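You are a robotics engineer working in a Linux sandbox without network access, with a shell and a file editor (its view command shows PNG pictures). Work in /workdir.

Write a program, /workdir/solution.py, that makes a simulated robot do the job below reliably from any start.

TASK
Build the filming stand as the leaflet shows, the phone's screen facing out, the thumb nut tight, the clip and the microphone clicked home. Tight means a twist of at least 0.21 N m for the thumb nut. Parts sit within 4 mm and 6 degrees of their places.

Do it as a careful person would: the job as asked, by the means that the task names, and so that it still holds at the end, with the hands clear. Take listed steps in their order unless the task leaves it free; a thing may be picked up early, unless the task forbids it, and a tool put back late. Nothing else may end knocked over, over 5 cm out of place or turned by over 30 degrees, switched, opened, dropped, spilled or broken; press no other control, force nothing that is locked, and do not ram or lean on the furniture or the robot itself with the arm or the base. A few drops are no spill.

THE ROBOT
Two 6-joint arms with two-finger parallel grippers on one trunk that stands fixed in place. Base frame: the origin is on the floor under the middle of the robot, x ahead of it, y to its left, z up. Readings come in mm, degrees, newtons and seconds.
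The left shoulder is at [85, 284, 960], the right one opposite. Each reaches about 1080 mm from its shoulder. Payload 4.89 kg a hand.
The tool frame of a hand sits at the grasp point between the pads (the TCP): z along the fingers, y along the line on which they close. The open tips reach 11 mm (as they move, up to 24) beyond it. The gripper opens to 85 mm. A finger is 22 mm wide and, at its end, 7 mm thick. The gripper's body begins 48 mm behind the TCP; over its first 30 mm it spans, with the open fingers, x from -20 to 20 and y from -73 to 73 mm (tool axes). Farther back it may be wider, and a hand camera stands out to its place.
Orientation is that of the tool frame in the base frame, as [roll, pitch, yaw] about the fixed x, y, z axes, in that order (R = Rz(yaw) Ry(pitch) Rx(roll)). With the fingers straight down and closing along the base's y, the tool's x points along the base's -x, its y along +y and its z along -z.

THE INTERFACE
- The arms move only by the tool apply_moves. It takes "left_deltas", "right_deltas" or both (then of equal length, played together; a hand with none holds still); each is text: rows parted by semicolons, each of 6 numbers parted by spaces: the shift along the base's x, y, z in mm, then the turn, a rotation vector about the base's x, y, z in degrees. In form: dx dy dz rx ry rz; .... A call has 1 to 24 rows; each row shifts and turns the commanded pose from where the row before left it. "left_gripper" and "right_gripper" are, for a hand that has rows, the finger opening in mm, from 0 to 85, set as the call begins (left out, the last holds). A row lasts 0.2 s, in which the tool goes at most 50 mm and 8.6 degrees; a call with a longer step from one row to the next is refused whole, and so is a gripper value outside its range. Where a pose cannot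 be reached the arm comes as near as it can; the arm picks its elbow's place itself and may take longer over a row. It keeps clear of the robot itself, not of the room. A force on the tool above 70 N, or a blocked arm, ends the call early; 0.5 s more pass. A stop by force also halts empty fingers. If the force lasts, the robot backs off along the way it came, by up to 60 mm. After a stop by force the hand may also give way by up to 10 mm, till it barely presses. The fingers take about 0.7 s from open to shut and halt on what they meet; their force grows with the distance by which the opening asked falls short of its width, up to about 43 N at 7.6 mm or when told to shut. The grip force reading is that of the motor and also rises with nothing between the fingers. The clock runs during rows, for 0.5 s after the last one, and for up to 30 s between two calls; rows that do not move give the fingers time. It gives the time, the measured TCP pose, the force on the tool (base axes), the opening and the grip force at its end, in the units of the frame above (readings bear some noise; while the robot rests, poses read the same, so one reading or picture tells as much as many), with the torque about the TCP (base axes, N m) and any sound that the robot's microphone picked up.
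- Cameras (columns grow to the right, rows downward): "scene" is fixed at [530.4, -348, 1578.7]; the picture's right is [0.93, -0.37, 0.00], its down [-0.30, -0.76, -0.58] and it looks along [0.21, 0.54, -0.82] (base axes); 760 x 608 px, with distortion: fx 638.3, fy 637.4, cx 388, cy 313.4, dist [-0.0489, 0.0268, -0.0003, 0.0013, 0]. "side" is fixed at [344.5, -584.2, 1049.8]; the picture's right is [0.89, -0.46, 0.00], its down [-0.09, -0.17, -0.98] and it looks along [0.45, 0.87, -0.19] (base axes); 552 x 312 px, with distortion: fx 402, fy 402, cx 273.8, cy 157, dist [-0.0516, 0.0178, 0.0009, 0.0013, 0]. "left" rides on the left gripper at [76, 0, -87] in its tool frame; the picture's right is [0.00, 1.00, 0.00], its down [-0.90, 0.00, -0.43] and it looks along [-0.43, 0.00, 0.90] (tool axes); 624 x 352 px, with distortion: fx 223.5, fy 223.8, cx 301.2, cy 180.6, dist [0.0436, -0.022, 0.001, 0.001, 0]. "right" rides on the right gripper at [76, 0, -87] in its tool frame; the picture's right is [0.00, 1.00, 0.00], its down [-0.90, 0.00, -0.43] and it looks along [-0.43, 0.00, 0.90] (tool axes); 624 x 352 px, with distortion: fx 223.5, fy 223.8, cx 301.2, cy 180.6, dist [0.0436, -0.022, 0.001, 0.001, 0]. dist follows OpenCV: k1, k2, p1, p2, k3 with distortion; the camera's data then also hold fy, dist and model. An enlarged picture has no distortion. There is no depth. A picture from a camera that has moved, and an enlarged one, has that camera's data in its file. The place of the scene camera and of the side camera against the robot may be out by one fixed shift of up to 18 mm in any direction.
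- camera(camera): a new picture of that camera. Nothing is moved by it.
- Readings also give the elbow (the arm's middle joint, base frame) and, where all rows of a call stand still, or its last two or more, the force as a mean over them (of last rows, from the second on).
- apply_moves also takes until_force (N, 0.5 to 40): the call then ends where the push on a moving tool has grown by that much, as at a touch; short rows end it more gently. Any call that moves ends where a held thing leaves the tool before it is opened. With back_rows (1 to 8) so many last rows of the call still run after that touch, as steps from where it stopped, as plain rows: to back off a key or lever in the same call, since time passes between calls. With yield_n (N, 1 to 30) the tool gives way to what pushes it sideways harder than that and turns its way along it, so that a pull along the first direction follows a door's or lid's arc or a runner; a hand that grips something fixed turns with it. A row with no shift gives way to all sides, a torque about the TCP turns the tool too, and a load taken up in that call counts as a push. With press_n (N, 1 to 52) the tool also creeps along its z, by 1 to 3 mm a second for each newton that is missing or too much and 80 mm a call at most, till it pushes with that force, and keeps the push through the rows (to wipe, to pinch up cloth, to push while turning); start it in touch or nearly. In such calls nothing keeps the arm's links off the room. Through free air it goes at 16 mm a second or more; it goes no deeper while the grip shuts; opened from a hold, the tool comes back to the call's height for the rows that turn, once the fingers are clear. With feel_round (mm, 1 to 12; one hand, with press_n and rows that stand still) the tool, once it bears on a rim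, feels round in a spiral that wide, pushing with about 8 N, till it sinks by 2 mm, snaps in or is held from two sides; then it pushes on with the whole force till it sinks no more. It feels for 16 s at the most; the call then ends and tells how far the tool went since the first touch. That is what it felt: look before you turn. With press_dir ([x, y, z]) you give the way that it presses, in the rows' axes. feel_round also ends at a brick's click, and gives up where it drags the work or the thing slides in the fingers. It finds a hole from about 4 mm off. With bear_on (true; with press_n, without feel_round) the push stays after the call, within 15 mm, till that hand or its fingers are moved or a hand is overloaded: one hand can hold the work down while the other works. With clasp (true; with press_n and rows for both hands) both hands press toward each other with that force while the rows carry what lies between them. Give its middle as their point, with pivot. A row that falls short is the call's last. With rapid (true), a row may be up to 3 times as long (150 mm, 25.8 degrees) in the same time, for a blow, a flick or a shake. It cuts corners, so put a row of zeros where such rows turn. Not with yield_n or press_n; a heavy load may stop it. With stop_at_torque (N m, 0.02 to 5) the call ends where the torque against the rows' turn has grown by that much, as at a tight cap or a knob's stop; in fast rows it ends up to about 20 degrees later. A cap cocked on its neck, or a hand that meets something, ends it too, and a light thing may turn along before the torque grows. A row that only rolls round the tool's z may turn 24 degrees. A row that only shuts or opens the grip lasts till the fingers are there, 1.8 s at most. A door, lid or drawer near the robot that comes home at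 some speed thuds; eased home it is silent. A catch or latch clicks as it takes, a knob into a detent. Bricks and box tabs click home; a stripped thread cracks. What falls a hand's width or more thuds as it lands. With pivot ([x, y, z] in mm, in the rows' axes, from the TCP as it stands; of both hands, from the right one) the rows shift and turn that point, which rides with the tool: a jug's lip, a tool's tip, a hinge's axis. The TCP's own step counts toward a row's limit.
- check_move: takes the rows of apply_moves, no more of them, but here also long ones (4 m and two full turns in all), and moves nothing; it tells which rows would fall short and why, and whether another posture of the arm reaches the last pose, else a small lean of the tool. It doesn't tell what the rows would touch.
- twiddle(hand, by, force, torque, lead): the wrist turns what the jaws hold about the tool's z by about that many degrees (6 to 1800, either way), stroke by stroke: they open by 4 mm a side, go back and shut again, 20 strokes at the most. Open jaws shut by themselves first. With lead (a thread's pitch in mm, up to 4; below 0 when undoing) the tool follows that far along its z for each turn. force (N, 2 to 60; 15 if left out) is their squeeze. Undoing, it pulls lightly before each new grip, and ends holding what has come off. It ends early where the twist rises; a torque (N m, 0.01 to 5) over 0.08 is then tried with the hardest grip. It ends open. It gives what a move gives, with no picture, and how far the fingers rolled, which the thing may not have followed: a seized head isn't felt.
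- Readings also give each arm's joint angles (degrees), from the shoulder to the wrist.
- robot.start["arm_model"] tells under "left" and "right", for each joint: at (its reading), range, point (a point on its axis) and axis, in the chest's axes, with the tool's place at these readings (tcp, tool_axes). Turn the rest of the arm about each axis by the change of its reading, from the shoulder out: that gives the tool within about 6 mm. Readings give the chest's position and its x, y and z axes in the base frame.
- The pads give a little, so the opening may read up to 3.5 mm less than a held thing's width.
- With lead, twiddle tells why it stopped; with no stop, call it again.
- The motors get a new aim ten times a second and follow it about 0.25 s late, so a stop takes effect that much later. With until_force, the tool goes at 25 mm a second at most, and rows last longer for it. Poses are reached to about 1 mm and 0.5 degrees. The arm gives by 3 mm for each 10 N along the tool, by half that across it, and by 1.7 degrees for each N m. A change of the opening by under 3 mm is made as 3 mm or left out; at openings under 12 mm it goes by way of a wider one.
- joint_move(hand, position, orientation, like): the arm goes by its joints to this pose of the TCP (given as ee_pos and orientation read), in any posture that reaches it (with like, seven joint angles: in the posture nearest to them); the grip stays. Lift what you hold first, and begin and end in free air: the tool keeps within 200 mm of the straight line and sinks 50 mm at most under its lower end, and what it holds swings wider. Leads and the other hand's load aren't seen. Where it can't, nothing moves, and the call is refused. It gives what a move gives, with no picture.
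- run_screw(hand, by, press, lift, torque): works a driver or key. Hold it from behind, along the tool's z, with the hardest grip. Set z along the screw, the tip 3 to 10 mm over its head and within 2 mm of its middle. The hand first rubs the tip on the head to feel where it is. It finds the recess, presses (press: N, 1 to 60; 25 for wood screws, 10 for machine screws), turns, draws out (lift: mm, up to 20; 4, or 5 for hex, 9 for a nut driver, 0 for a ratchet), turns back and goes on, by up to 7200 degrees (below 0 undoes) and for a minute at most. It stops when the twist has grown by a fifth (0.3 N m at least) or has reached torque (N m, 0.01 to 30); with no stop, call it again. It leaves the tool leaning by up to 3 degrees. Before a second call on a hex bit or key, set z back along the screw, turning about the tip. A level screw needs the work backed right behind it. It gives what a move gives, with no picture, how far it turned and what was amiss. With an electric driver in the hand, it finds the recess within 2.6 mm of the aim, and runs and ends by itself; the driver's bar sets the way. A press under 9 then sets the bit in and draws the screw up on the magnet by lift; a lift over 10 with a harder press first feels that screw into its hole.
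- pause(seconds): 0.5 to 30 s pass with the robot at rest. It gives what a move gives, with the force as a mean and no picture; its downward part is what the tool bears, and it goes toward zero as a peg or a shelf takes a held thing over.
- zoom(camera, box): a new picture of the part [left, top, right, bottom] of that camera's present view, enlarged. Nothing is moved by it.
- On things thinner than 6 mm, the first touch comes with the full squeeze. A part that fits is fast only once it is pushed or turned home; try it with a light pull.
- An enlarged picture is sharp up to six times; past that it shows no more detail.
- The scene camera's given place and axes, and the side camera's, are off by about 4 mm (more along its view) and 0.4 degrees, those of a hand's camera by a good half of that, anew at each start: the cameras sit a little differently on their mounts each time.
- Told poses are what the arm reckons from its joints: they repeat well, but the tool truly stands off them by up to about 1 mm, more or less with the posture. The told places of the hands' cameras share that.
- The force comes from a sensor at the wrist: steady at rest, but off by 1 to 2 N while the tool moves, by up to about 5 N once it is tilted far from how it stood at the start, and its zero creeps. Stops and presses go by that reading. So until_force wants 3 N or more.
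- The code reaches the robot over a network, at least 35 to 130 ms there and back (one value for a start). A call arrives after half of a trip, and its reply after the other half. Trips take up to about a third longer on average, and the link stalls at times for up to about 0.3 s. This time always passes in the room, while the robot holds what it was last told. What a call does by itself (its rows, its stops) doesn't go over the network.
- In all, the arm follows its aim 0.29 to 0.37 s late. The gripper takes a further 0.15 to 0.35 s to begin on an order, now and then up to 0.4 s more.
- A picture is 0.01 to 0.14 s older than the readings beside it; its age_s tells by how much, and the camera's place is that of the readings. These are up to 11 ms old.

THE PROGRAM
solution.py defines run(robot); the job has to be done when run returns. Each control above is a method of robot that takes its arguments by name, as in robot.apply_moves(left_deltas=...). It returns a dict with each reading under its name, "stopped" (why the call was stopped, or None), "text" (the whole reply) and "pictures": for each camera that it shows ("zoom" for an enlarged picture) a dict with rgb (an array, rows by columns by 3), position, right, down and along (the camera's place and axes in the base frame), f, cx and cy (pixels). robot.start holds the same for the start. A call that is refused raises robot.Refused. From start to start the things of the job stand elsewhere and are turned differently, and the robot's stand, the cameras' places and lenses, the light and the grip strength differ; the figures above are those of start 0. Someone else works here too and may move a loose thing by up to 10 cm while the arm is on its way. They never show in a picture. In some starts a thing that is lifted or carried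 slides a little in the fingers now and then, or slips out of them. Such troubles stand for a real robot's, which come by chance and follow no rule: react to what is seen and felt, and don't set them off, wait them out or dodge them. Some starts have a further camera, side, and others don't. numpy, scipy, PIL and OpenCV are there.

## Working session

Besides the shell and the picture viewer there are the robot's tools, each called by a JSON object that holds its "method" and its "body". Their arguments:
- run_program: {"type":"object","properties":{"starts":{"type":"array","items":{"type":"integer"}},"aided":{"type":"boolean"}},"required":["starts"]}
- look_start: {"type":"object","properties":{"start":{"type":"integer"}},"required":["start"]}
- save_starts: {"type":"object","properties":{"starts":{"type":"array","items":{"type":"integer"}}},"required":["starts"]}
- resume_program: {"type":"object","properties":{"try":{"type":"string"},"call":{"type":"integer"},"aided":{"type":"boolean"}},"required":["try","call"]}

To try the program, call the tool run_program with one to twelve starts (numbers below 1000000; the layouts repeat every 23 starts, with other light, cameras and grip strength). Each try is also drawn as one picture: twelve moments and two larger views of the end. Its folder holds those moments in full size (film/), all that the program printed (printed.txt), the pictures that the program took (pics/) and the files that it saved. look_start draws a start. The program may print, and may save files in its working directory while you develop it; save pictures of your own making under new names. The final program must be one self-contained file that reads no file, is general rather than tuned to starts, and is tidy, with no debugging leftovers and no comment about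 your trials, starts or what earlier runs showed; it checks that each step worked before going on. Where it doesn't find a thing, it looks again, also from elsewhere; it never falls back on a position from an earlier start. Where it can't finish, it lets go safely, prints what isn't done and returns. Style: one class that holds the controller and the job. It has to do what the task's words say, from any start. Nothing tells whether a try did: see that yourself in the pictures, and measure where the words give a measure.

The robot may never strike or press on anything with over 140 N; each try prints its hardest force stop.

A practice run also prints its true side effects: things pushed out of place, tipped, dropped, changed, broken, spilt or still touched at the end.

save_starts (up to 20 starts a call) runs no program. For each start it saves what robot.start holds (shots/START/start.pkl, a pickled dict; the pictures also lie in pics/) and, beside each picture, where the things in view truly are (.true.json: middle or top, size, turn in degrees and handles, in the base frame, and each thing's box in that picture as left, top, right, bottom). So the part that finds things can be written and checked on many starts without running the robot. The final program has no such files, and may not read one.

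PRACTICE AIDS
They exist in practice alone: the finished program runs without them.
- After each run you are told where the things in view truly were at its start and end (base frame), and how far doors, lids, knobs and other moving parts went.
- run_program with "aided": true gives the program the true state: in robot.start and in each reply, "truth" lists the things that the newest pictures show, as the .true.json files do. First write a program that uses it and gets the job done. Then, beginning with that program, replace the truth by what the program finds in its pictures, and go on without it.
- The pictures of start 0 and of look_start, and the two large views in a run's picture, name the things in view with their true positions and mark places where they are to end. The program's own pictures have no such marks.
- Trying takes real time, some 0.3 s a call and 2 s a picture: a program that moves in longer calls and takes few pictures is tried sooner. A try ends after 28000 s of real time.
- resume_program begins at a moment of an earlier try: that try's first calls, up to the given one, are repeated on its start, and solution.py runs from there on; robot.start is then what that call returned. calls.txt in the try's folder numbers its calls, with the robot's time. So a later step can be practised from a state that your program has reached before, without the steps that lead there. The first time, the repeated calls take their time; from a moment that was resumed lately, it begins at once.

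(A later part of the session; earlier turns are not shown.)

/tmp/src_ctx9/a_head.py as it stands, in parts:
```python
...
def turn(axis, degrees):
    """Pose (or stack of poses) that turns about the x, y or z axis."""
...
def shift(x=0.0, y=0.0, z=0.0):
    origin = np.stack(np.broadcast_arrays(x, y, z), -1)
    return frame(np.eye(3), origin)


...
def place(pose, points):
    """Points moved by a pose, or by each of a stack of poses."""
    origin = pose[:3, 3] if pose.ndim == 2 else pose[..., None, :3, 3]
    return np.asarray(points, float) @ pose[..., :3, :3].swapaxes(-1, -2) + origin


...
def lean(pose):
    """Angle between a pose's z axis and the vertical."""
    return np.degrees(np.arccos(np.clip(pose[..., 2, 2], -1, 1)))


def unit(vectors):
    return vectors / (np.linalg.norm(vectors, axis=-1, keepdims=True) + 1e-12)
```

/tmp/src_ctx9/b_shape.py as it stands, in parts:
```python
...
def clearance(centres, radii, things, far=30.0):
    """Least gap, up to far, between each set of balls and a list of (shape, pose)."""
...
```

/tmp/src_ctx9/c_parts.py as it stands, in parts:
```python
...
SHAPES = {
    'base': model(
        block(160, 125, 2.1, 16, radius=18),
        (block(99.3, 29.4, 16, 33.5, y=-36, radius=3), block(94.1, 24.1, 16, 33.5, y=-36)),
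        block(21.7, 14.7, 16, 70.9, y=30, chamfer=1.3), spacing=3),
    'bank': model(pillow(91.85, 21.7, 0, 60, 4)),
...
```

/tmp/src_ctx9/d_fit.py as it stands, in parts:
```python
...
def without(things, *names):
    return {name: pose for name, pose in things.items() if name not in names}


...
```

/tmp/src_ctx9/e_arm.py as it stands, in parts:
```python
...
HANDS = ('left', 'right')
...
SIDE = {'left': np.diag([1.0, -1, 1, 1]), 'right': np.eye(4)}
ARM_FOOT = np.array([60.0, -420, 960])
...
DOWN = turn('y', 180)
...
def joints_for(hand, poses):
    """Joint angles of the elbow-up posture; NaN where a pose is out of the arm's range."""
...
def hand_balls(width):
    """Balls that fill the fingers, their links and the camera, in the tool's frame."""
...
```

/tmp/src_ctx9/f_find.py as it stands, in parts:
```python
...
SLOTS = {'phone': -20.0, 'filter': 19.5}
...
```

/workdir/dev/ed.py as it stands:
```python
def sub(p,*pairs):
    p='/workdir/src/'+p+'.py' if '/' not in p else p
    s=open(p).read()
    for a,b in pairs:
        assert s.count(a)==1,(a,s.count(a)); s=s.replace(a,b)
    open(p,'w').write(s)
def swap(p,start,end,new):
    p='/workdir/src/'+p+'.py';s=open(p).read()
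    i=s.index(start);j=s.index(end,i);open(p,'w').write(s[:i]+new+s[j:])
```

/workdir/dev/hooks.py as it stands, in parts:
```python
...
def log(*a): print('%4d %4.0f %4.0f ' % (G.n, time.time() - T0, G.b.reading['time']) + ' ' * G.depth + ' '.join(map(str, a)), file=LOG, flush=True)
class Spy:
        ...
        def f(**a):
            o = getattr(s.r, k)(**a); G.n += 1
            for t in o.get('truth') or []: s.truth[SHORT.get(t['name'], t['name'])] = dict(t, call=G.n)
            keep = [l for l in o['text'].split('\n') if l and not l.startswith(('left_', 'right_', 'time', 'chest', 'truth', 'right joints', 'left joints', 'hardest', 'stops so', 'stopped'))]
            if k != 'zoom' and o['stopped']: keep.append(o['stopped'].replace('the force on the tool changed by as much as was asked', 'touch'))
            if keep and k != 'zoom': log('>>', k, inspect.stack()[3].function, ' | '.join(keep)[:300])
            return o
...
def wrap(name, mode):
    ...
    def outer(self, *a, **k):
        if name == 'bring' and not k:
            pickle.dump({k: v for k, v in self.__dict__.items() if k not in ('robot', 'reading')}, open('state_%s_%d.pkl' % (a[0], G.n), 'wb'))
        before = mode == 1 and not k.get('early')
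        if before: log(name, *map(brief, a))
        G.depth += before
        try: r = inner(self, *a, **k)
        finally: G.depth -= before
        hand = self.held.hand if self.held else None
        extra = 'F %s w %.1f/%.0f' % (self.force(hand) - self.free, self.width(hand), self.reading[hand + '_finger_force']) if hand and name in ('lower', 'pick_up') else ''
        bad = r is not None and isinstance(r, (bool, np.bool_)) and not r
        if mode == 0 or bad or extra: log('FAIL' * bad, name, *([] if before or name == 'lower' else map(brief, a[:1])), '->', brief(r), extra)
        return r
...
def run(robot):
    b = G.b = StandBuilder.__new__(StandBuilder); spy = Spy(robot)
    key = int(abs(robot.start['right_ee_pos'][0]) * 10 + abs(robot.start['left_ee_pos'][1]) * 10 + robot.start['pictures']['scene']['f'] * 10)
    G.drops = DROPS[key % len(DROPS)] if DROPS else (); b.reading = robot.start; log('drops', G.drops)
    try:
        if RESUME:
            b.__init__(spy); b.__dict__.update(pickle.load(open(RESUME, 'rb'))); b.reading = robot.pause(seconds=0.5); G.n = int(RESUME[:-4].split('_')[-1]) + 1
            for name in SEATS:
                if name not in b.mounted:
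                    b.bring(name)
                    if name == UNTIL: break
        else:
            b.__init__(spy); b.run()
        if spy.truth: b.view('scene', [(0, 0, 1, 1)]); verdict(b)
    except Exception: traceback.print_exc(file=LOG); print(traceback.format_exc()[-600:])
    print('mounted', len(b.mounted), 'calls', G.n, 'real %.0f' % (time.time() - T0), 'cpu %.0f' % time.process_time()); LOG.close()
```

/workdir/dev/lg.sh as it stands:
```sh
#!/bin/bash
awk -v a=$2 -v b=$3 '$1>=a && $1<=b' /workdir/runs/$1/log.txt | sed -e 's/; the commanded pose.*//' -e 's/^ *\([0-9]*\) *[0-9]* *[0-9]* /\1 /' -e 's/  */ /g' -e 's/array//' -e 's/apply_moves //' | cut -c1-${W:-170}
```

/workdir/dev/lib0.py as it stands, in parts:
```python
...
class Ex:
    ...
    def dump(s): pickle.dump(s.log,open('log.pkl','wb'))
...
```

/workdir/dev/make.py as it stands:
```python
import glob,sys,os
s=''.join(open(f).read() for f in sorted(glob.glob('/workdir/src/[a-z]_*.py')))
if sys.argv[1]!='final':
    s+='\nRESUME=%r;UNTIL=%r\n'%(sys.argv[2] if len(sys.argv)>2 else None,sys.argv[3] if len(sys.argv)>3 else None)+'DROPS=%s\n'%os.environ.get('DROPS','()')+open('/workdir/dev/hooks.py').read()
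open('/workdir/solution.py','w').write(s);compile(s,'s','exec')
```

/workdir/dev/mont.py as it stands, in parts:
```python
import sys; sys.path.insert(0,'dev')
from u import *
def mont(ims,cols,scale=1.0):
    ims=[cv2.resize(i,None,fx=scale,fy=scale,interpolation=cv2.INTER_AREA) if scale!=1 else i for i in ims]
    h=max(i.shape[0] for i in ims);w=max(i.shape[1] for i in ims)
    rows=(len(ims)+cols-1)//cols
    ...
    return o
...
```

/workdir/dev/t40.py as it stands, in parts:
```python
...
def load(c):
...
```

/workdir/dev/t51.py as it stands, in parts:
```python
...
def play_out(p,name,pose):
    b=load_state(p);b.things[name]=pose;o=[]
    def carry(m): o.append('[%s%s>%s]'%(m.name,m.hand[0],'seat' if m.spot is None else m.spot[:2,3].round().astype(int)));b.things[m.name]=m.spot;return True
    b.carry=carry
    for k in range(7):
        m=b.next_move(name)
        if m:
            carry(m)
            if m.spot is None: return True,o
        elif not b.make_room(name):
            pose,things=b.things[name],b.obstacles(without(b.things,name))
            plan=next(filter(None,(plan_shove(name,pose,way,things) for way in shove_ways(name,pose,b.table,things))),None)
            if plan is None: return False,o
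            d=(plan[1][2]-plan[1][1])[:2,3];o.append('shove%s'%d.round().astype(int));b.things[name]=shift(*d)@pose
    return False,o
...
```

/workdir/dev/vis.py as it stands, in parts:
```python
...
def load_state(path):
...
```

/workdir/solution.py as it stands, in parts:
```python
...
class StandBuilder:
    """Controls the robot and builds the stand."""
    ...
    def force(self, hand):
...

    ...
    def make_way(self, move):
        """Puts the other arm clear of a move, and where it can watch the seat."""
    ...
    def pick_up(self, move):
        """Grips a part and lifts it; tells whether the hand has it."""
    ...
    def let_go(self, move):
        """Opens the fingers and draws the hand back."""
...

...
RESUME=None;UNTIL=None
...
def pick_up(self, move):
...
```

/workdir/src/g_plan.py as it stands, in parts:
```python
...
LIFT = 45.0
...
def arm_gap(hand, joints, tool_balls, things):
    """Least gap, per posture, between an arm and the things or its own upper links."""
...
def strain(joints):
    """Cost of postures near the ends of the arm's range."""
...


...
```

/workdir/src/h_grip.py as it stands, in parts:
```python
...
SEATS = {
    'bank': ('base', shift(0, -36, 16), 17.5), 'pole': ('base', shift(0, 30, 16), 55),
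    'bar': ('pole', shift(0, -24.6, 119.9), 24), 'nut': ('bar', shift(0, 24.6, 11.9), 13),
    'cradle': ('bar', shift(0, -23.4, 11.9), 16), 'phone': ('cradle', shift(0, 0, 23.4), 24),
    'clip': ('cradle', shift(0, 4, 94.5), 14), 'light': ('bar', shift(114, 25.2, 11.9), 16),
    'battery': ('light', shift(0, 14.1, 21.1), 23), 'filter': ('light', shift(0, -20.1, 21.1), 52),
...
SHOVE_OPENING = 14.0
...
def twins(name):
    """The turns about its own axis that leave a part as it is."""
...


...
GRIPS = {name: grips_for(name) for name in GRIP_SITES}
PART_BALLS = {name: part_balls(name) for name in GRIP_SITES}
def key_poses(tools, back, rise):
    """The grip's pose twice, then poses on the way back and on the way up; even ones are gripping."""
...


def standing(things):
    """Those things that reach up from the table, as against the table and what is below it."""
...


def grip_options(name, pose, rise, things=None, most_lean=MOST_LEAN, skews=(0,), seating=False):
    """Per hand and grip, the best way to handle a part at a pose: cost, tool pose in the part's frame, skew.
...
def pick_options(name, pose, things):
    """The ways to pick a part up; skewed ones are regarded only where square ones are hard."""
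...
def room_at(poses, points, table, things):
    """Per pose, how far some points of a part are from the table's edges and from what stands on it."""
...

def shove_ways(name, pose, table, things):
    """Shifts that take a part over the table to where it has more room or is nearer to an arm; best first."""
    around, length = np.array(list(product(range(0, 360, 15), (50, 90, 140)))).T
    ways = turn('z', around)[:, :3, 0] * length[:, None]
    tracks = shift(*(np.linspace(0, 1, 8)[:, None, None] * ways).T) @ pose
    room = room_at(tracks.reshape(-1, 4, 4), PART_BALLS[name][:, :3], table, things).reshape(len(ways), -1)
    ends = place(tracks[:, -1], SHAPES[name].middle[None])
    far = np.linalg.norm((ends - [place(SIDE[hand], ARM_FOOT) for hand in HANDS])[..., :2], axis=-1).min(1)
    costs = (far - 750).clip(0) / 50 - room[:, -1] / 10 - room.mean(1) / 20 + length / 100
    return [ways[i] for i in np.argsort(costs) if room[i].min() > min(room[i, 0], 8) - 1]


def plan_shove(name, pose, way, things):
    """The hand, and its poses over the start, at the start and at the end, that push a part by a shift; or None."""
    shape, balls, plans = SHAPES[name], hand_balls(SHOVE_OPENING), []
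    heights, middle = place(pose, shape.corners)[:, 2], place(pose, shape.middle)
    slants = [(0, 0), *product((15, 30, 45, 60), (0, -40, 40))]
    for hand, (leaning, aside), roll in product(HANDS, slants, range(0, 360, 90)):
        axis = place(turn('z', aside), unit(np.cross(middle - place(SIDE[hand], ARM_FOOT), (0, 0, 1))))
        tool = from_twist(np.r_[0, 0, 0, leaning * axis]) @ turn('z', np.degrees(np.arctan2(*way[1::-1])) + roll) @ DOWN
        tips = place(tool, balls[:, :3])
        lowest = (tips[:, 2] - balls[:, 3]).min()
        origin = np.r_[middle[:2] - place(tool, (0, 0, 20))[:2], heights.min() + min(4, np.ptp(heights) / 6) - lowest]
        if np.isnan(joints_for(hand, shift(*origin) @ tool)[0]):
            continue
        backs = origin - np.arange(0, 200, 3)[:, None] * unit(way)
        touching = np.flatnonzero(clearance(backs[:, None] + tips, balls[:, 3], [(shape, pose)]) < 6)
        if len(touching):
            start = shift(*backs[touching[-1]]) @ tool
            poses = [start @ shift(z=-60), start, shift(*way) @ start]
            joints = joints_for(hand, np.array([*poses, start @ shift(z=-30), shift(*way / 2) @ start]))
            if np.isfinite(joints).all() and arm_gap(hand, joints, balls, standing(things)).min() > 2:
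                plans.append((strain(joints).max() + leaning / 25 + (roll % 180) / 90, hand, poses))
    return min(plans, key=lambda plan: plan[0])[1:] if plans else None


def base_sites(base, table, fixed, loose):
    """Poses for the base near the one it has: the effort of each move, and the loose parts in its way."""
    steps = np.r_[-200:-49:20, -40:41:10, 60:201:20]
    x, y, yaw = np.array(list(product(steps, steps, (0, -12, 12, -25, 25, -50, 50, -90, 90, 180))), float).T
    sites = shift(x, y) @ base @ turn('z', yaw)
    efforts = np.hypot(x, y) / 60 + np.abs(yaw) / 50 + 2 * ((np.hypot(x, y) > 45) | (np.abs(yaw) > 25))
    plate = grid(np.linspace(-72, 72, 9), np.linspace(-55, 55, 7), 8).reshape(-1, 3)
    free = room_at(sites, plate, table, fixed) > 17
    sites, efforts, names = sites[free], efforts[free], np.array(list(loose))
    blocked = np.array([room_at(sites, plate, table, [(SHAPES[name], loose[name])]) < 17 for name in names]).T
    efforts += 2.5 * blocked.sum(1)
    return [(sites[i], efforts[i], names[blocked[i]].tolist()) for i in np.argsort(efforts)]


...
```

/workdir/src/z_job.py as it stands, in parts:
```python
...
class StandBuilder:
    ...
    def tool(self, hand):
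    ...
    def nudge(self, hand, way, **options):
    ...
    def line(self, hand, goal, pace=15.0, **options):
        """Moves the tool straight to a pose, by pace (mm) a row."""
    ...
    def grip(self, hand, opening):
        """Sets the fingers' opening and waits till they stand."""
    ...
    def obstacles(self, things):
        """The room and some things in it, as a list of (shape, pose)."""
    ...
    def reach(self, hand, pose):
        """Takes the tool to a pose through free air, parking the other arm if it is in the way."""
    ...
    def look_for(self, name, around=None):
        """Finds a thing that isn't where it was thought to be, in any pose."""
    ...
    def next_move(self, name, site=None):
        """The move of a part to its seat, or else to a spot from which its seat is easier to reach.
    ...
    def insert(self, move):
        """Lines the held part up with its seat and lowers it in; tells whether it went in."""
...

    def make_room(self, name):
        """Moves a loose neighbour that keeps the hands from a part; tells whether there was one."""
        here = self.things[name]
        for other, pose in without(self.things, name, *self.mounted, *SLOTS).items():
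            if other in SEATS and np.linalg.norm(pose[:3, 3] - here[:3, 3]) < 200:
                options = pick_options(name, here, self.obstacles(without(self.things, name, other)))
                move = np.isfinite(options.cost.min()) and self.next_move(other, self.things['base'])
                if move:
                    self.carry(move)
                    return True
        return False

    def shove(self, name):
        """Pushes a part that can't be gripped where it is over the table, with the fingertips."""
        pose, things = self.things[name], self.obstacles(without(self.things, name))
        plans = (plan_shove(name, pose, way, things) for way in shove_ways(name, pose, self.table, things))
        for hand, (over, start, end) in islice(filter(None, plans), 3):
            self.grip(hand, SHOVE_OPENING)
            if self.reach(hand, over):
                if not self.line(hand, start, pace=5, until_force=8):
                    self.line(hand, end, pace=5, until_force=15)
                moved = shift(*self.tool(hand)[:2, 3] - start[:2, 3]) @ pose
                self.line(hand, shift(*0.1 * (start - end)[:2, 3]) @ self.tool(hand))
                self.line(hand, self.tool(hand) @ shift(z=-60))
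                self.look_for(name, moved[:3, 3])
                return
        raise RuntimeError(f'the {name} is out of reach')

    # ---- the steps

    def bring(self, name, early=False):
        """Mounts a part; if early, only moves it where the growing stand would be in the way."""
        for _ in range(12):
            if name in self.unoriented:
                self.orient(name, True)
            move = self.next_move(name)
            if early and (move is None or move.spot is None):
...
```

```bash
cd /workdir/dev; cat > t52.py <<'EOF'
from vis import *
import vis
F=pickle.load(open('wbad0.pkl','rb'))+pickle.load(open('wbad1.pkl','rb'))
def tight(name,pose,things,spare,tol,skews,dxs,most=92):
    g=GRIPS[name];sq=(twins(name)[:,None]@g.pose);best=-99
    for skew,dx in product(skews,dxs):
        T=pose@sq@shift(dx,0,12)@turn('x',skew)@shift(z=-12);w,i=np.nonzero((180-lean(T)<most)&(np.abs((pose@sq)[...,2,1])<0.3));T=T[w,i]
        for hand in HANDS:
            J=joints_for(hand,key_poses(T,g.back[i],LIFT))
            for width in np.unique(g.width[i]):
                ok=np.isfinite(J).all((1,2))&(g.width[i]==width)
                if not ok.any(): continue
                wide,shut=hand_balls(min(85,width+spare+0.7*abs(skew))),hand_balls(width)
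                gap=np.minimum(arm_gap(hand,J[ok,::2],shut,standing(things)),arm_gap(hand,J[ok,1::2],wide,standing(things))).min(1)
                tab=np.minimum(arm_gap(hand,J[ok,1],wide,things[2:3]+[(SHAPES[name],pose)]),arm_gap(hand,J[ok,0],shut,things[2:3])+0.5)
                if (tab>0).any(): best=max(best,gap[tab>0].max())
    return best
def drag(name,pose,things):
    pts=place(pose,SHAPES[name].corners);top=np.r_[place(pose,SHAPES[name].middle)[:2],pts[:,2].max()];balls=hand_balls(0);best=-99
    lean_,around,roll=np.array(list(product((0,15,30,45,60),range(0,360,20),range(0,360,45))),float).T
    T=shift(*top)@turn('z',around)@turn('y',lean_)@turn('z',roll)@DOWN@shift(z=-22)
    for hand in HANDS:
        J=joints_for(hand,np.stack([T,T@shift(z=-40)],1));ok=np.isfinite(J).all((1,2))
        if ok.any(): best=max(best,arm_gap(hand,J[ok],balls,standing(things)).min(1).max())
    return best
R=[]
for p,name,pose,h,e in F[int(sys.argv[1])::2]:
    b=load_state(p);things=b.obstacles(without(b.things,name));S=(0,-10,10,-20,20,-30,30)
    r=[tight(name,pose,things,16,0,S,(0,)),tight(name,pose,things,7,0,S,(0,)),tight(name,pose,things,7,0,S+(-40,40),(0,-6,6)),drag(name,pose,things)]
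    R.append(r);print(p[9:-4],place(pose,SHAPES[name].middle).round(),'lean %.0f'%lean(pose),np.round(r))
R=np.array(R);print((R>1).sum(0),(R>-2).sum(0),len(R))
EOF
export OMP_NUM_THREADS=1; python t52.py 0 > /tmp/a0.txt & python t52.py 1; wait; cat /tmp/a0.txt
```

```text
39/state_battery_464 [959.  65. 768.] lean 180 [-7. -7. -2. 22.]
30/state_foam_417 [ 733. -702.  764.] lean 0 [-2. -0.  4. 13.]
31/state_phone_287 [1019.   97.  744.] lean 90 [-99. -99. -99. -33.]
31/state_battery_433 [902.  68. 768.] lean 0 [-15. -14.  -8.  -1.]
29/state_cradle_213 [1030. -118.  747.] lean 101 [-12. -12. -11.  12.]
31/state_filter_471 [895.  -1. 741.] lean 90 [-0. -0.  1. 16.]
30/state_phone_213 [ 762. -598.  744.] lean 90 [-10. -10.   4.  30.]
29/state_clip_285 [906.  44. 753.] lean 90 [-11.  -7.  -1.  21.]
21/state_nut_213 [996. 102. 748.] lean 0 [-9. -9. -8.  2.]
39/state_clip_349 [990.  80. 753.] lean 90 [-1. -2.  4. 14.]
20/state_phone_245 [754. -99. 744.] lean 90 [-7. -8. -3. 30.]
22/state_clip_325 [1088.  230.  753.] lean 90 [-7. -8. -7. -6.]
28/state_light_379 [946. 173. 778.] lean 90 [-11. -11.  -8.  15.]
38/state_filter_600 [812.  74. 741.] lean 90 [-18. -18. -16. -11.]
39/state_filter_494 [980.  77. 741.] lean 90 [-99. -99. -28.   6.]
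36/state_light_377 [1024.   66.  768.] lean 88 [-10. -10.   3. -21.]
19/state_phone_265 [986.  46. 744.] lean 90 [-99. -99. -50. -10.]
28/state_mic_487 [940. 142. 751.] lean 94 [-23. -23. -16.  13.]
29/state_bank_34 [833. -51. 770.] lean 180 [-0.  1.  2. 30.]
37/state_filter_548 [ 860. -130.  741.] lean 90 [-26. -26. -20.  28.]
35/state_clip_340 [906. 147. 748.] lean 0 [-5. -6. -6. 16.]
31/state_light_397 [916.  98. 777.] lean 0 [-2. -2.  3. 14.]
30/state_foam_417 [ 812. -723.  764.] lean 0 [-10. -10. -10.  -7.]
28/state_light_379 [956. 137. 778.] lean 90 [-27. -32. -20.   6.]
38/state_light_526 [965.  48. 764.] lean 135 [-18. -29. -24.  27.]
22/state_filter_434 [985.  43. 741.] lean 90 [-54. -54. -31.   7.]
22/state_filter_434 [1060.  154.  741.] lean 90 [-99. -99. -99.  -4.]
31/state_battery_433 [903. 211. 750.] lean 90 [-2. -2.  1. 13.]
18/state_nut_261 [916.  96. 748.] lean 0 [-16. -15. -13.   3.]
[ 0  0  7 21] [ 6  6  9 22] 29
36/state_clip_334 [929.  25. 748.] lean 180 [-17. -14. -10.  12.]
30/state_foam_417 [ 709. -704.  758.] lean 90 [-1. -1. -1. 22.]
31/state_phone_287 [941. 261. 744.] lean 90 [-22. -22. -22.  30.]
31/state_phone_287 [725. -29. 744.] lean 90 [-0.  3.  4. 30.]
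37/state_clip_441 [802. -91. 748.] lean 180 [-0.  0.  7. 16.]
37/state_filter_548 [ 741. -269.  741.] lean 90 [-7. -5. -2. 30.]
19/state_cradle_231 [1002.  116.  747.] lean 101 [-2. -2.  5. 30.]
38/state_clip_484 [920.  29. 753.] lean 90 [-5. -5. 10. -2.]
38/state_phone_451 [845. -13. 744.] lean 90 [-7. -5.  0.  6.]
39/state_clip_349 [1018.   19.  748.] lean 0 [-19. -19.  -4.  13.]
19/state_mic_434 [1146.  161.  782.] lean 180 [-99 -99 -99 -99]
20/state_clip_274 [1003.   63.  748.] lean 0 [-6. -6.  1. 14.]
38/state_nut_383 [938. 146. 749.] lean 180 [-5. -5.  3. 16.]
19/state_phone_265 [1008.   60.  744.] lean 90 [-39. -39. -39. -23.]
38/state_bank_57 [750. 125. 770.] lean 180 [-4. -4. -1. 30.]
19/state_mic_434 [930.  87. 782.] lean 180 [-5. -5. -4.  9.]
19/state_phone_265 [997.  37. 744.] lean 90 [-99. -99. -99. -16.]
20/state_filter_400 [1068.  191.  741.] lean 90 [-26. -26. -10.  -5.]
38/state_phone_451 [788. -33. 744.] lean 90 [-9. -6. -3. -6.]
29/state_bank_34 [806. -51. 770.] lean 180 [-4. -4. -1. 30.]
37/state_filter_548 [875. -35. 741.] lean 90 [-38. -38. -35.   7.]
31/state_light_397 [928.  51. 764.] lean 135 [-10. -17. -14.  11.]
30/state_foam_417 [ 718. -707.  758.] lean 90 [-7. -7. -4. 18.]
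18/state_foam_559 [930. 112. 764.] lean 180 [-5. -5. -2. -5.]
20/state_clip_274 [941.  21. 748.] lean 180 [-8. -7. -6. 17.]
22/state_filter_434 [987.  26. 741.] lean 90 [-58. -58. -57.  14.]
22/state_filter_434 [1050.   60.  741.] lean 90 [-99. -99. -59. -23.]
38/state_filter_600 [858. -42. 741.] lean 90 [-19. -19.  -5.  23.]
35/state_light_384 [963. 123. 778.] lean 90 [-13. -21.  -5.  30.]
[ 0  1  5 21] [ 3  3 11 22] 29
```

```bash
cd /workdir; cat > /tmp/e5.py <<'EOF'
import sys; sys.path.insert(0,'/workdir/dev')
from ed import *
swap('h_grip','def shove_ways(','def base_sites(','''def shove_ways(name, pose, table, things):
    """Shifts that take a part over the table to where it has more room and is easier to grip; best first."""
    around, length = np.array(list(product(range(0, 360, 15), (40, 80, 130, 190)))).T
    ways = turn('z', around)[:, :3, 0] * length[:, None]
    tracks = shift(*(np.linspace(0, 1, 12)[:, None, None] * ways).T) @ pose
    room = room_at(tracks.reshape(-1, 4, 4), PART_BALLS[name][:, :3], table, things).reshape(len(ways), -1)
    free = room.min(1) > min(room[0, 0], 8) - 1
    ways, ends, room, length = ways[free], tracks[free, -1], room[free], length[free]
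    far = np.linalg.norm(ends[:, None, :2, 3] - [place(SIDE[hand], ARM_FOOT)[:2] for hand in HANDS], axis=-1).min(1)
    grips = [np.isfinite(grip_options(name, end, LIFT, things).cost).sum() for end in ends]
    costs = (far - 750).clip(0) / 50 - room[:, -1] / 10 - room.mean(1) / 20 + length / 100 - 3 * np.log1p(grips)
    return ways[np.argsort(costs)]


def shoving_poses(name, pose, toward):
    """Tool poses in which the fingertips, coming along a direction, are about to touch a part."""
    shape, balls = SHAPES[name], hand_balls(SHOVE_OPENING)
    leaning, around, roll = np.array(list(product((3, 15, 30, 45, 60), range(0, 360, 30), range(0, 360, 45)))).T
    tools = turn('z', around) @ turn('y', leaning) @ turn('z', roll) @ DOWN
    tips = balls[balls[:, 2] > 5]
    centres, heights = place(tools, tips[:, :3]), place(pose, shape.corners)[:, 2]
    lowest = (centres[..., 2] - tips[:, 3]).min(1)
    origins = place(pose, shape.middle) - place(tools, [(0, 0, 21)])[:, 0]
    origins[:, 2] = heights.min() + min(4, np.ptp(heights) / 6) - lowest
    backs = origins[:, None] - np.arange(150, -1, -3)[:, None] * toward
    touching = clearance(backs[:, :, None] + centres[:, None], tips[:, 3], [(shape, pose)], 7.0) < 6
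    return (shift(*backs[np.arange(len(backs)), touching.argmax(1)].T) @ tools)[touching.any(1)]


def plan_shove(name, pose, way, starts, things):
    """The hand, and its poses over the start and at the start, that best move a part by a shift; or None."""
    balls, plans = hand_balls(SHOVE_OPENING), []
    poses = np.stack([starts @ shift(z=-50), starts, starts @ shift(z=-25),
                      *(shift(*share * way) @ starts for share in (0.25, 0.5, 0.75, 1))], 1)
    for hand in HANDS:
        joints = joints_for(hand, poses)
        index = np.flatnonzero(np.isfinite(joints).all((1, 2)))
        gaps = np.minimum(arm_gap(hand, joints[index], balls, standing(things)).min(1),
                          arm_gap(hand, joints[index, :3], balls, [*things, (SHAPES[name], pose)]).min(1) + 2)
        costs = strain(joints[index]).max(1) + (180 - lean(starts[index])) / 25 + 2 * np.exp(-gaps / 4)
        plans += [(cost, hand, *poses[i, :2]) for cost, i, gap in zip(costs, index, gaps) if gap > 2]
    return min(plans, key=lambda plan: plan[0])[1:] if plans else None


def shove_plans(name, pose, table, things):
    """Yields ways to move a part with the fingertips: the shift, whether they press on its top, the hand and poses."""
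    on_top = shoving_poses(name, pose, np.array([0, 0, -1]))
    for way in shove_ways(name, pose, table, things):
        for pressing in False, True:
            plan = plan_shove(name, pose, way, on_top if pressing else shoving_poses(name, pose, unit(way)), things)
            if plan:
                yield way, pressing, *plan


''')
swap('z_job','    def make_room(','    # ---- the steps','''    def make_room(self, name):
        """Moves a loose neighbour that keeps the hands from a part; tells whether there was one."""
        here = self.things[name]

        def grip_count(*absent):
            return np.isfinite(pick_options(name, here, self.obstacles(without(self.things, name, *absent))).cost).sum()

        for other, pose in without(self.things, name, *self.mounted, *SLOTS).items():
            if other in SEATS and np.linalg.norm(pose[:3, 3] - here[:3, 3]) < 200:
                move = grip_count(other) > 2 * grip_count() and self.next_move(other, self.things['base'])
                if move:
                    self.carry(move)
                    return True
        return False

    def shove(self, name):
        """Moves a part that can't be gripped where it is: the fingertips push it, or press on it and draw it along."""
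        pose, things = self.things[name], self.obstacles(without(self.things, name))
        for way, pressing, hand, over, start in islice(shove_plans(name, pose, self.table, things), 4):
            self.grip(hand, SHOVE_OPENING)
            if not self.reach(hand, over):
                continue
            if not self.line(hand, start, pace=5, until_force=8):
                if pressing:
                    self.line(hand, shift(z=-14) @ start, pace=2, until_force=5)
                options = {'press_n': 8, 'press_dir': [0, 0, -1]} if pressing else {'until_force': 15}
                self.line(hand, shift(*way) @ self.tool(hand), pace=5, **options)
            moved = shift(*self.tool(hand)[:2, 3] - start[:2, 3]) @ pose
            self.nudge(hand, (0, 0, 8) if pressing else -6 * unit(way))
            self.line(hand, self.tool(hand) @ shift(z=-50))
            self.look_for(name, moved[:3, 3])
            return
        raise RuntimeError(f'the {name} is out of reach')

''')
EOF
python /tmp/e5.py; cd dev; python - <<'EOF'
from ed import *
sub('/workdir/dev/t51.py',("plan=next(filter(None,(plan_shove(name,pose,way,things) for way in shove_ways(name,pose,b.table,things))),None)","plan=next(shove_plans(name,pose,b.table,things),None)"),
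("d=(plan[1][2]-plan[1][1])[:2,3];o.append('shove%s'%d.round().astype(int))","d=plan[0][:2];o.append(('drag%s' if plan[1] else 'shove%s')%d.round().astype(int))"))
EOF
cat > t53.py <<'EOF'
from t51 import *
t=time.time();print(play_out('025_start40/state_light_430.pkl','light',pickle.load(open('p40.pkl','rb'))),time.time()-t)
EOF
export OMP_NUM_THREADS=1; python t53.py;  timeout 530 python t51.py wbad0.pkl > /tmp/a0.txt & timeout 530 python t51.py wbad1.pkl; wait; cat /tmp/a0.txt
```

```text
(True, ['drag[ -95 -165]', '[lightr>[711 255]]', '[lightl>[811 264]]', '[lightl>seat]']) 8.970741033554077
start39/state_filter_494 [980.  77. 741.] lean 90 shove[20 35] 11s
start19/state_phone_265 [997.  37. 744.] lean 90 shove[-10  39] shove[ 10 -39] shove[-10  39] shove[ 10 -39] shove[-10  39] shove[ 10 -39] shove[-10  39] 19s
start19/state_phone_265 [986.  46. 744.] lean 90 shove[ 0 40] shove[  0 -40] shove[ 0 40] shove[  0 -40] shove[ 0 40] shove[  0 -40] shove[ 0 40] 11s
start20/state_filter_400 [1068.  191.  741.] lean 90  15s
start37/state_filter_548 [ 860. -130.  741.] lean 90 shove[ 57 -57] shove[ 10 -39] shove[-10  39] shove[ 10 -39] shove[-10  39] shove[ 10 -39] shove[-10  39] 21s
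start37/state_filter_548 [875. -35. 741.] lean 90 shove[ 20 -35] drag[  34 -126] shove[ 20 -35] shove[-28  28] shove[ 28 -28] shove[-28  28] shove[ 28 -28] 34s
start30/state_foam_417 [ 812. -723.  764.] lean 0  29s
start22/state_filter_434 [1050.   60.  741.] lean 90  4s
start22/state_filter_434 [1060.  154.  741.] lean 90  12s
start18/state_nut_261 [916.  96. 748.] lean 0  28s
19 of 29 29
start31/state_phone_287 [941. 261. 744.] lean 90 shove[39 10] drag[-39  10] shove[ 39 -10] drag[-39  10] shove[ 39 -10] drag[-39  10] shove[ 39 -10] 11s
start31/state_phone_287 [1019.   97.  744.] lean 90  8s
start31/state_battery_433 [902.  68. 768.] lean 0  30s
start19/state_mic_434 [1146.  161.  782.] lean 180  10s
start22/state_clip_325 [1088.  230.  753.] lean 90  9s
start19/state_phone_265 [1008.   60.  744.] lean 90 shove[ 0 40] shove[-10 -39] shove[ 0 40] shove[  0 -40] shove[ 0 40] shove[  0 -40] shove[ 0 40] 16s
start38/state_filter_600 [812.  74. 741.] lean 90  76s
22 of 29 29
```

```bash
cd /workdir; python - <<'EOF'
import sys;sys.path.insert(0,'dev')
from vis import *
d=pickle.load(open('runs/025_start40/state_light_430.pkl','rb'));s=pickle.load(open('runs/025_start40/search041.pkl','rb'))
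d['things']=dict(s['things']);d['things']['light']=pickle.load(open('dev/p40.pkl','rb'));print(d['things'].keys(),d['mounted'])
pickle.dump(d,open('dev/state_light_470.pkl','wb'))
EOF
sed -n 468,474p runs/025_start40/calls.txt | cut -c1-150; python dev/make.py dev /workdir/dev/state_light_470.pkl light; cd dev; python - <<'EOF'
import pickle
F=[f for k in (0,1) for f in pickle.load(open(f'falls{k}.pkl','rb')) if f[4]>0]
pickle.dump([f for f in F if f[1] in('filter','phone')][::2],open('flat.pkl','wb'))
pickle.dump([f for f in F if f[1] not in('filter','phone')][::5],open('solid.pkl','wb'))
EOF
sed -i 's/t0>520/t0>2000/' t51.py; export OMP_NUM_THREADS=1; nohup sh -c "python t51.py flat.pkl > /tmp/flat.txt 2>&1; python t51.py solid.pkl > /tmp/solid.txt 2>&1" >/dev/null 2>&1 &
```

```text
dict_keys(['leaflet', 'rest', 'filter', 'battery', 'foam', 'base', 'bank', 'pole', 'mic', 'bar', 'nut', 'cradle', 'phone', 'clip', 'light']) ['bank', 'pole', 'bar', 'nut', 'cradle', 'phone', 'clip']
468 882.2 s zoom
469 886.8 s apply_moves
470 886.9 s zoom
471 910.5 s apply_moves
472 911.4 s apply_moves
```

{"method": "resume_program", "body": {"try": "025_start40", "call": 470}}

```text
start 40: the program crashed; ended at 887 s after 0 calls; force stops 0; side effects: none; picture: runs/027_start40/film.png
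truly, at the start (base frame, mm): filming stand base middle [891.0, 56.0, 775.0], turned 15.0 degrees; power bank middle [660.0, -38.0, 770.0], turned -58.0 degrees; stand pole middle [722.0, 122.0, 812.0], turned 7.0 degrees; cross bar middle [834.0, 260.0, 757.0], turned -160.0 degrees; phone cradle middle [875.0, -148.0, 794.0], turned -88.0 degrees; phone middle [747.0, -127.0, 781.0], turned -92.0 degrees; video light middle [1035.0, 403.0, 777.0], turned 120.0 degrees; light battery middle [678.0, 417.0, 768.0], turned 139.0 degrees; warm filter middle [785.0, -128.0, 777.0], turned -92.0 degrees; foam windscreen middle [844.0, 443.0, 763.0], turned -37.0 degrees; thumb nut middle [717.0, 50.0, 748.0], turned 98.0 degrees; phone clip middle [659.0, 195.0, 748.0], turned -154.0 degrees; microphone middle [709.0, 530.0, 752.0], turned 130.0 degrees; slotted wooden rest middle [767.0, -127.0, 751.0], turned -92.0 degrees; cheese waffle middle [714.0, -311.0, 789.0]; door lever middle [289.0, 672.0, 1021.0], turned to -0.0 degrees (shut 0.0, open 40.0)
truly, at the end (base frame, mm): filming stand base middle [861.0, 87.0, 775.0], turned 15.0 degrees; power bank middle [870.0, 52.0, 786.0], turned -165.0 degrees; stand pole middle [853.0, 116.0, 828.0], turned 15.0 degrees; cross bar middle [859.0, 91.0, 893.0], turned 15.0 degrees; phone cradle middle [866.0, 68.0, 942.0], turned 15.0 degrees; phone middle [866.0, 69.0, 947.0], turned 15.0 degrees; video light middle [1001.0, 55.0, 778.0], turned 1.0 degrees; light battery middle [678.0, 417.0, 768.0], turned 139.0 degrees; warm filter middle [786.0, -128.0, 777.0], turned -92.0 degrees; foam windscreen middle [844.0, 443.0, 763.0], turned -37.0 degrees; thumb nut middle [853.0, 115.0, 897.0], turned 92.0 degrees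; phone clip middle [865.0, 72.0, 991.0], turned 16.0 degrees; microphone middle [668.0, -163.0, 751.0], turned 22.0 degrees; leaflet middle [1147.0, 14.0, 873.0], turned -86.0 degrees; cheese waffle middle [714.0, -377.0, 789.0]; cheese waffle middle [714.0, -311.0, 789.0]
truly, parts that move: door lever turns from 0 (shut) to 40 (open) degrees: -0 at the start, -0 to -0 on the way, -0 at the end
Traceback (most recent call last):
  File "solution.py", line 2608, in run
    key = int(abs(robot.start['right_ee_pos'][0]) * 10 + abs(robot.start['left_ee_pos'][1]) * 10 + robot.start['pictures']['scene']['f'] * 10)
                                                                                                   ~~~~~~~~~~~~~~~~~~~~~~~^^^^^^^^^
KeyError: 'scene'
```

```bash
cd /workdir; python - <<'EOF'
import sys;sys.path.insert(0,'dev')
from ed import *
sub('/workdir/dev/hooks.py',("    key = int(abs(","    key = 0 if RESUME else int(abs("),("b.reading = robot.start; log('drops'","b.reading = dict(robot.start, time=0); log('drops'"),
("if name == 'bring' and not k:","if name == 'bring' and not k and not (RESUME and 0):"))
EOF
python dev/make.py dev /workdir/dev/state_light_470.pkl light
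```

```text
(no output)
```

{"method": "resume_program", "body": {"try": "025_start40", "call": 470}}

```text
start 40: the program ran to its end; ended at 1071 s after 92 calls; force stops 0; side effects: none; picture: runs/028_start40/film.png
truly, at the start (base frame, mm): filming stand base middle [891.0, 56.0, 775.0], turned 15.0 degrees; power bank middle [660.0, -38.0, 770.0], turned -58.0 degrees; stand pole middle [722.0, 122.0, 812.0], turned 7.0 degrees; cross bar middle [834.0, 260.0, 757.0], turned -160.0 degrees; phone cradle middle [875.0, -148.0, 794.0], turned -88.0 degrees; phone middle [747.0, -127.0, 781.0], turned -92.0 degrees; video light middle [1035.0, 403.0, 777.0], turned 120.0 degrees; light battery middle [678.0, 417.0, 768.0], turned 139.0 degrees; warm filter middle [785.0, -128.0, 777.0], turned -92.0 degrees; foam windscreen middle [844.0, 443.0, 763.0], turned -37.0 degrees; thumb nut middle [717.0, 50.0, 748.0], turned 98.0 degrees; phone clip middle [659.0, 195.0, 748.0], turned -154.0 degrees; microphone middle [709.0, 530.0, 752.0], turned 130.0 degrees; slotted wooden rest middle [767.0, -127.0, 751.0], turned -92.0 degrees; cheese waffle middle [714.0, -311.0, 789.0]; door lever middle [289.0, 672.0, 1021.0], turned to -0.0 degrees (shut 0.0, open 40.0)
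truly, at the end (base frame, mm): filming stand base middle [861.0, 87.0, 775.0], turned 15.0 degrees; power bank middle [870.0, 52.0, 786.0], turned -165.0 degrees; stand pole middle [853.0, 116.0, 828.0], turned 14.0 degrees; cross bar middle [859.0, 92.0, 893.0], turned 14.0 degrees; phone cradle middle [865.0, 69.0, 942.0], turned 14.0 degrees; phone middle [864.0, 70.0, 947.0], turned 14.0 degrees; video light middle [963.0, 146.0, 925.0], turned 14.0 degrees; light battery middle [678.0, 417.0, 768.0], turned 139.0 degrees; warm filter middle [786.0, -128.0, 777.0], turned -92.0 degrees; foam windscreen middle [844.0, 443.0, 763.0], turned -37.0 degrees; thumb nut middle [853.0, 116.0, 896.0], turned 91.0 degrees; phone clip middle [864.0, 73.0, 992.0], turned 15.0 degrees; microphone middle [668.0, -163.0, 751.0], turned 22.0 degrees; slotted wooden rest middle [767.0, -128.0, 751.0], turned -92.0 degrees; leaflet middle [1147.0, 14.0, 873.0], turned -86.0 degrees; cheese waffle middle [714.0, -311.0, 789.0]
truly, parts that move: door lever turns from 0 (shut) to 40 (open) degrees: -0 at the start, -0 to -0 on the way, -0 at the end
mounted 8 calls 562 real 291 cpu 153
```

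```bash
cd /workdir; dev/lg.sh 028_start40 470 600 | grep -v "check\|FAIL give" | cut -c1-140; cat /tmp/flat.txt
```

```text
471 bring light
471 make_room light
471 FAIL make_room -> False 
471 shove light
476 >> follow stopped in row 6 (right hand): touch
479 look_for light [916.2 -70.8 777.9]
493 search1 sightings light 0.57 (([987.5, 29.3, 740.2]), '') None
498 search2 confirm light 0.53 (([987.3, 28.8, 740.2]), '') None
498 carry <light right #13 [747.3 255.2]>
504 fit3 light lrs sup 0.55/1038 [-1.4 -0.4 0. 0. 0. 0.3] 
515 pick_up <light right #13 [747.3 255.2]> -> True F [ 0.2 -1.4 -2.1] w 18.4/45
515 put_down <light right #13 [747.3 255.2]> [747.3 255.2 740. ]
520 fit4 light lrs sup 0.62/1251 [-0.3 0.1 -0.2 0.2 0.2 -0.1] 
525 >> follow stopped in row 9 (right hand): touch
527 carry <light left #5 seat>
533 fit5 light lrs sup 0.55/1162 [ 1.2 -1. 0. 0. 0. 0. ] 
544 pick_up <light left #5 seat> -> True F [ 2. 0.1 -0.2] w 18.4/45
549 fit6 light lrs sup 0.53/812 [ 1.1 0. -0.9 0.3 -0.2 0. ] 
549 fit6 bar lrs sup 0.53/154 [ 1.2 -2.4 -0.2 0.1 -0.4 -1.6] 
554 fit7 light lrs sup 0.54/780 [-0.2 0.1 0.3 0. 0.1 0. ] 
554 fit7 bar lrsl sup 0.58/108 [ 0.2 -0.2 0.1 -0.2 -0.2 -0.2] 
557 >> follow stopped in row 12 (left hand): touch
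557 lower -> 0.86 F [0.6 0.7 1.9] w 18.4/45
562 fit8 light lrs sup 0.57/924 [-0.1 1.1 -0. 0.4 0.4 -0.1] 
562 fit8 bar lrs sup 0.82/33 [ 0.7 -1.6 0.1 0.1 0.3 -1.3] 
562 offset light -> [-0.4 2.9 -0.2 0.2 0.2 1.2] 
start31/state_phone_287 [1019.   97.  744.] lean 90  8s
start39/state_filter_494 [980.  77. 741.] lean 90 shove[20 35] 10s
start19/state_phone_265 [986.  46. 744.] lean 90 shove[ 0 40] shove[  0 -40] shove[ 0 40] shove[  0 -40] shove[ 0 40] shove[  0 -40] shove[ 0 40] 11s
start20/state_filter_400 [1068.  191.  741.] lean 90  15s
start37/state_filter_548 [ 753. -110.  741.] lean 90 shove[-39 -10] drag[-20 -35] shove[10 39] shove[-10 -39] shove[10 39] shove[-10 -39] shove[10 39] 19s
start37/state_filter_548 [875. -35. 741.] lean 90 shove[ 20 -35] drag[  34 -126] shove[ 20 -35] shove[-28  28] shove[ 28 -28] shove[-28  28] shove[ 28 -28] 36s
start22/state_filter_434 [1050.   60.  741.] lean 90  4s
start38/state_filter_600 [777.  65. 741.] lean 90  76s
105 of 113 113
```

```bash
cd /workdir; cat dev/make.py; python dev/make.py dev /workdir/dev/state_light_470.pkl light; cat >> solution.py <<'EOF'

_plans = shove_plans
def shove_plans(*a):
    for p in _plans(*a):
        if p[1] and np.linalg.norm(p[0]) > 70: log('plan', p[0], p[2], 'lean %.0f' % (180 - lean(p[4]))); yield p
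_line = StandBuilder.line
def line(self, hand, goal, *a, **k):
    r = _line(self, hand, goal, *a, **k)
    if 'press_n' in k: log('dragged to', self.tool(hand)[:3, 3], 'goal', goal[:3, 3], 'F', self.force(hand))
    return r
StandBuilder.line = line
def bring(self, name, early=False):
    for name in ('filter', 'mic'):
        if name == 'filter':
            m = self.next_move(name) or self.next_move(name, self.things['base'])
            self.make_way(m); self.pick_up(m)
            T = self.tool(m.hand); spot = shift(800, -60, 741.5)
            self.line(m.hand, shift(z=20) @ T); self.line(m.hand, shift(-40, 90, 0) @ self.tool(m.hand)); self.line(m.hand, shift(z=-50) @ self.tool(m.hand))
            self.line(m.hand, self.tool(m.hand) @ turn('x', 25)); p = self.tool(m.hand)[:3, 3]; self.let_go(m); self.look_for(name, p)
        log('before', name, place(self.things[name], SHAPES[name].middle), lean(self.things[name]))
        self.shove(name)
        log('after', name, place(self.things[name], SHAPES[name].middle), lean(self.things[name]))
StandBuilder.bring = bring
EOF
```

```text
import glob,sys,os
s=''.join(open(f).read() for f in sorted(glob.glob('/workdir/src/[a-z]_*.py')))
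if sys.argv[1]!='final':
    s+='\nRESUME=%r;UNTIL=%r\n'%(sys.argv[2] if len(sys.argv)>2 else None,sys.argv[3] if len(sys.argv)>3 else None)+'DROPS=%s\n'%os.environ.get('DROPS','()')+open('/workdir/dev/hooks.py').read()
open('/workdir/solution.py','w').write(s);compile(s,'s','exec')
```

{"method": "resume_program", "body": {"try": "025_start40", "call": 470}}

```text
start 40: the program ran to its end; ended at 1116 s after 143 calls; force stops 0; side effects: fs mic is still touched; picture: runs/029_start40/film.png
truly, at the start (base frame, mm): filming stand base middle [891.0, 56.0, 775.0], turned 15.0 degrees; power bank middle [660.0, -38.0, 770.0], turned -58.0 degrees; stand pole middle [722.0, 122.0, 812.0], turned 7.0 degrees; cross bar middle [834.0, 260.0, 757.0], turned -160.0 degrees; phone cradle middle [875.0, -148.0, 794.0], turned -88.0 degrees; phone middle [747.0, -127.0, 781.0], turned -92.0 degrees; video light middle [1035.0, 403.0, 777.0], turned 120.0 degrees; light battery middle [678.0, 417.0, 768.0], turned 139.0 degrees; warm filter middle [785.0, -128.0, 777.0], turned -92.0 degrees; foam windscreen middle [844.0, 443.0, 763.0], turned -37.0 degrees; thumb nut middle [717.0, 50.0, 748.0], turned 98.0 degrees; phone clip middle [659.0, 195.0, 748.0], turned -154.0 degrees; microphone middle [709.0, 530.0, 752.0], turned 130.0 degrees; slotted wooden rest middle [767.0, -127.0, 751.0], turned -92.0 degrees; cheese waffle middle [714.0, -311.0, 789.0]; door lever middle [289.0, 672.0, 1021.0], turned to -0.0 degrees (shut 0.0, open 40.0)
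truly, at the end (base frame, mm): filming stand base middle [861.0, 87.0, 775.0], turned 15.0 degrees; power bank middle [870.0, 52.0, 786.0], turned -165.0 degrees; stand pole middle [853.0, 116.0, 828.0], turned 15.0 degrees; cross bar middle [859.0, 91.0, 893.0], turned 15.0 degrees; phone cradle middle [866.0, 68.0, 942.0], turned 15.0 degrees; phone middle [866.0, 69.0, 947.0], turned 15.0 degrees; video light middle [1001.0, 55.0, 778.0], turned 1.0 degrees; light battery middle [678.0, 417.0, 768.0], turned 139.0 degrees; warm filter middle [682.0, 18.0, 741.0], turned -88.0 degrees; foam windscreen middle [844.0, 443.0, 763.0], turned -37.0 degrees; thumb nut middle [853.0, 115.0, 897.0], turned 92.0 degrees; phone clip middle [865.0, 72.0, 991.0], turned 16.0 degrees; microphone middle [741.0, -166.0, 869.0], turned 98.0 degrees; slotted wooden rest middle [768.0, -128.0, 751.0], turned -93.0 degrees; cheese waffle middle [714.0, -311.0, 789.0]; waffle stand middle [715.0, -345.0, 766.0], turned -90.0 degrees
truly, parts that move: door lever turns from 0 (shut) to 40 (open) degrees: -0 at the start, -0 to -0 on the way, -0 at the end
ring(name)
    ~~~~~~~^^^^^^
  File "solution.py", line 2642, in bring
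    self.shove(name)
    ~~~~~~~~~~^^^^^^
  File "solution.py", line 2563, in outer
    try: r = inner(self, *a, **k)
             ~~~~~^^^^^^^^^^^^^^^
  File "solution.py", line 2406, in shove
    self.look_for(name, moved[:3, 3])
    ~~~~~~~~~~~~~^^^^^^^^^^^^^^^^^^^^
  File "solution.py", line 2563, in outer
    try: r = inner(self, *a, **k)
             ~~~~~^^^^^^^^^^^^^^^
  File "solution.py", line 1896, in look_for
    raise RuntimeError(f'the {name} is nowhere to be seen')
RuntimeError: the mic is nowhere to be seen

mounted 7 calls 613 real 346 cpu 107
```

```bash
cd /workdir; dev/lg.sh 029_start40 470 600 | grep -v "check\|FAIL give" | cut -c1-160; cat /tmp/solid.txt
```

```text
476 fit1 filter ls sup 0.78/193 [ 1.1 -0.5 0. 0.1 0. -0.3] 
482 pick_up <filter left #21 seat> -> True F [0.1 0.1 0.1] w 2.8/40
488 look_for filter [743.4 -27.9 833.6]
502 search2 sightings filter 0.68 (([718.1, -22.1, 741.5]), '') None
508 search3 confirm filter 0.66 (([717.7, -23. , 742.5]), '') None
508 before filter [748.6 -21.7 742.4] 90.21007360077901
508 shove filter
508 plan [-69.3 40. 0. ] right lean 3
514 >> follow stopped in row 6 (right hand): touch
515 dragged to [682.1 18.6 767.8] goal [680.8 19.1 768.4] F [ 1.7 -1.5 7.7]
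517 look_for filter [650.3 16.7 742.5]
531 search4 sightings filter 0.76 (([712.8, 19.6, 740.4]), '') None
537 search5 confirm filter 0.70 (([712.7, 19.3, 741.2]), '') None
537 after filter [681.8 18.2 741.3] 89.75206257923017
537 before mic [ 668. -161.8 751.5] 94.421892925651
537 shove mic
537 plan [ 0. 80. 0.] right lean 3
542 >> follow stopped in row 7 (right hand): touch
543 dragged to [667.8 -80.6 777.8] goal [668.4 -80.3 781.8] F [-0.2 -0.4 1. ]
545 look_for mic [646.5 -45.8 754.7]
559 search6 sightings mic 0.27 (([ 684.3, -294.7, 755.7]), '') None
568 search7 sightings mic 0.33 (([863.4, 148.3, 823.4]), '') None
577 search8 sightings mic 0.29 (([595.5, 137. , 756.5]), '') None
586 search9 sightings mic 0.31 (([810.6, 54.1, 819.6]), '') None
595 search10 sightings mic 0.32 (([810. , 56. , 825.2]), '') None
start39/state_bar_210 [875. 155. 771.] lean 121 [barl>[791 225]] shove[-35  20] shove[ 35 -20] shove[-35  20] shove[ 35 -20] shove[-35  20] shove[ 35 -20] 46s
start31/state_battery_433 [902.  68. 768.] lean 0  32s
start44/state_bar_191 [819. 250. 779.] lean 90 shove[-39 -10] shove[39 10] shove[-39 -10] shove[39 10] shove[-39 -10] shove[39 10] shove[-39 -10] 37s
start44/state_bar_191 [870. 210. 780.] lean 90 shove[-21  77] shove[-126  -34] shove[ 10 -39] shove[ 10 -39] drag[-10  39] shove[ 10 -39] drag[-10  39] 39s
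start21/state_bar_173 [755. 101. 780.] lean 90  6s
start22/state_clip_325 [1088.  230.  753.] lean 90  9s
start29/state_bar_137 [835. 176. 780.] lean 90 shove[-35  20] shove[-39 -10] shove[28 28] shove[-20 -35] shove[20 35] shove[-20 -35] shove[20 35] 33s
start19/state_bar_156 [927. 229. 780.] lean 90 shove[ 20 -35] shove[ 20 -35] drag[-20  35] shove[ 20 -35] drag[-20  35] shove[ 20 -35] drag[-20  35] 32s
start31/state_bar_186 [956. 247. 780.] lean 90 shove[-39  10] shove[20 35] shove[-20 -35] shove[20 35] shove[-20 -35] shove[20 35] shove[-20 -35] 35s
start36/state_bar_202 [826. 254. 779.] lean 90 shove[-35 -20] shove[ 0 40] shove[-10 -39] shove[10 39] shove[-10 -39] shove[10 39] shove[-10 -39] 33s
start21/state_bar_173 [847. 234. 780.] lean 90 shove[-20  35] shove[-10 -39] shove[10 39] shove[-10 -39] shove[10 39] shove[-10 -39] shove[10 39] 46s
start21/state_bar_173 [874. 173. 780.] lean 90 drag[-69  40] shove[-28  28] shove[ 28 -28] shove[-28  28] shove[ 28 -28] shove[-28  28] shove[ 28 -28] 46s
start37/state_bar_305 [814. 222. 780.] lean 90 shove[  0 -40] shove[10 39] shove[-10 -39] shove[10 39] shove[-10 -39] shove[10 39] shove[-10 -39] 39s
start29/state_bar_137 [825. 212. 780.] lean 90 drag[-21  77] shove[-77  21] shove[-20  35] shove[ 35 -20] shove[-28 -28] shove[10 39] shove[-10 -39] 35s
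start29/state_bar_137 [848. 160. 780.] lean 90 shove[-69  40] shove[-10  39] shove[-10 -39] shove[20 35] shove[-20 -35] shove[20 35] shove[-20 -35] 37s
```

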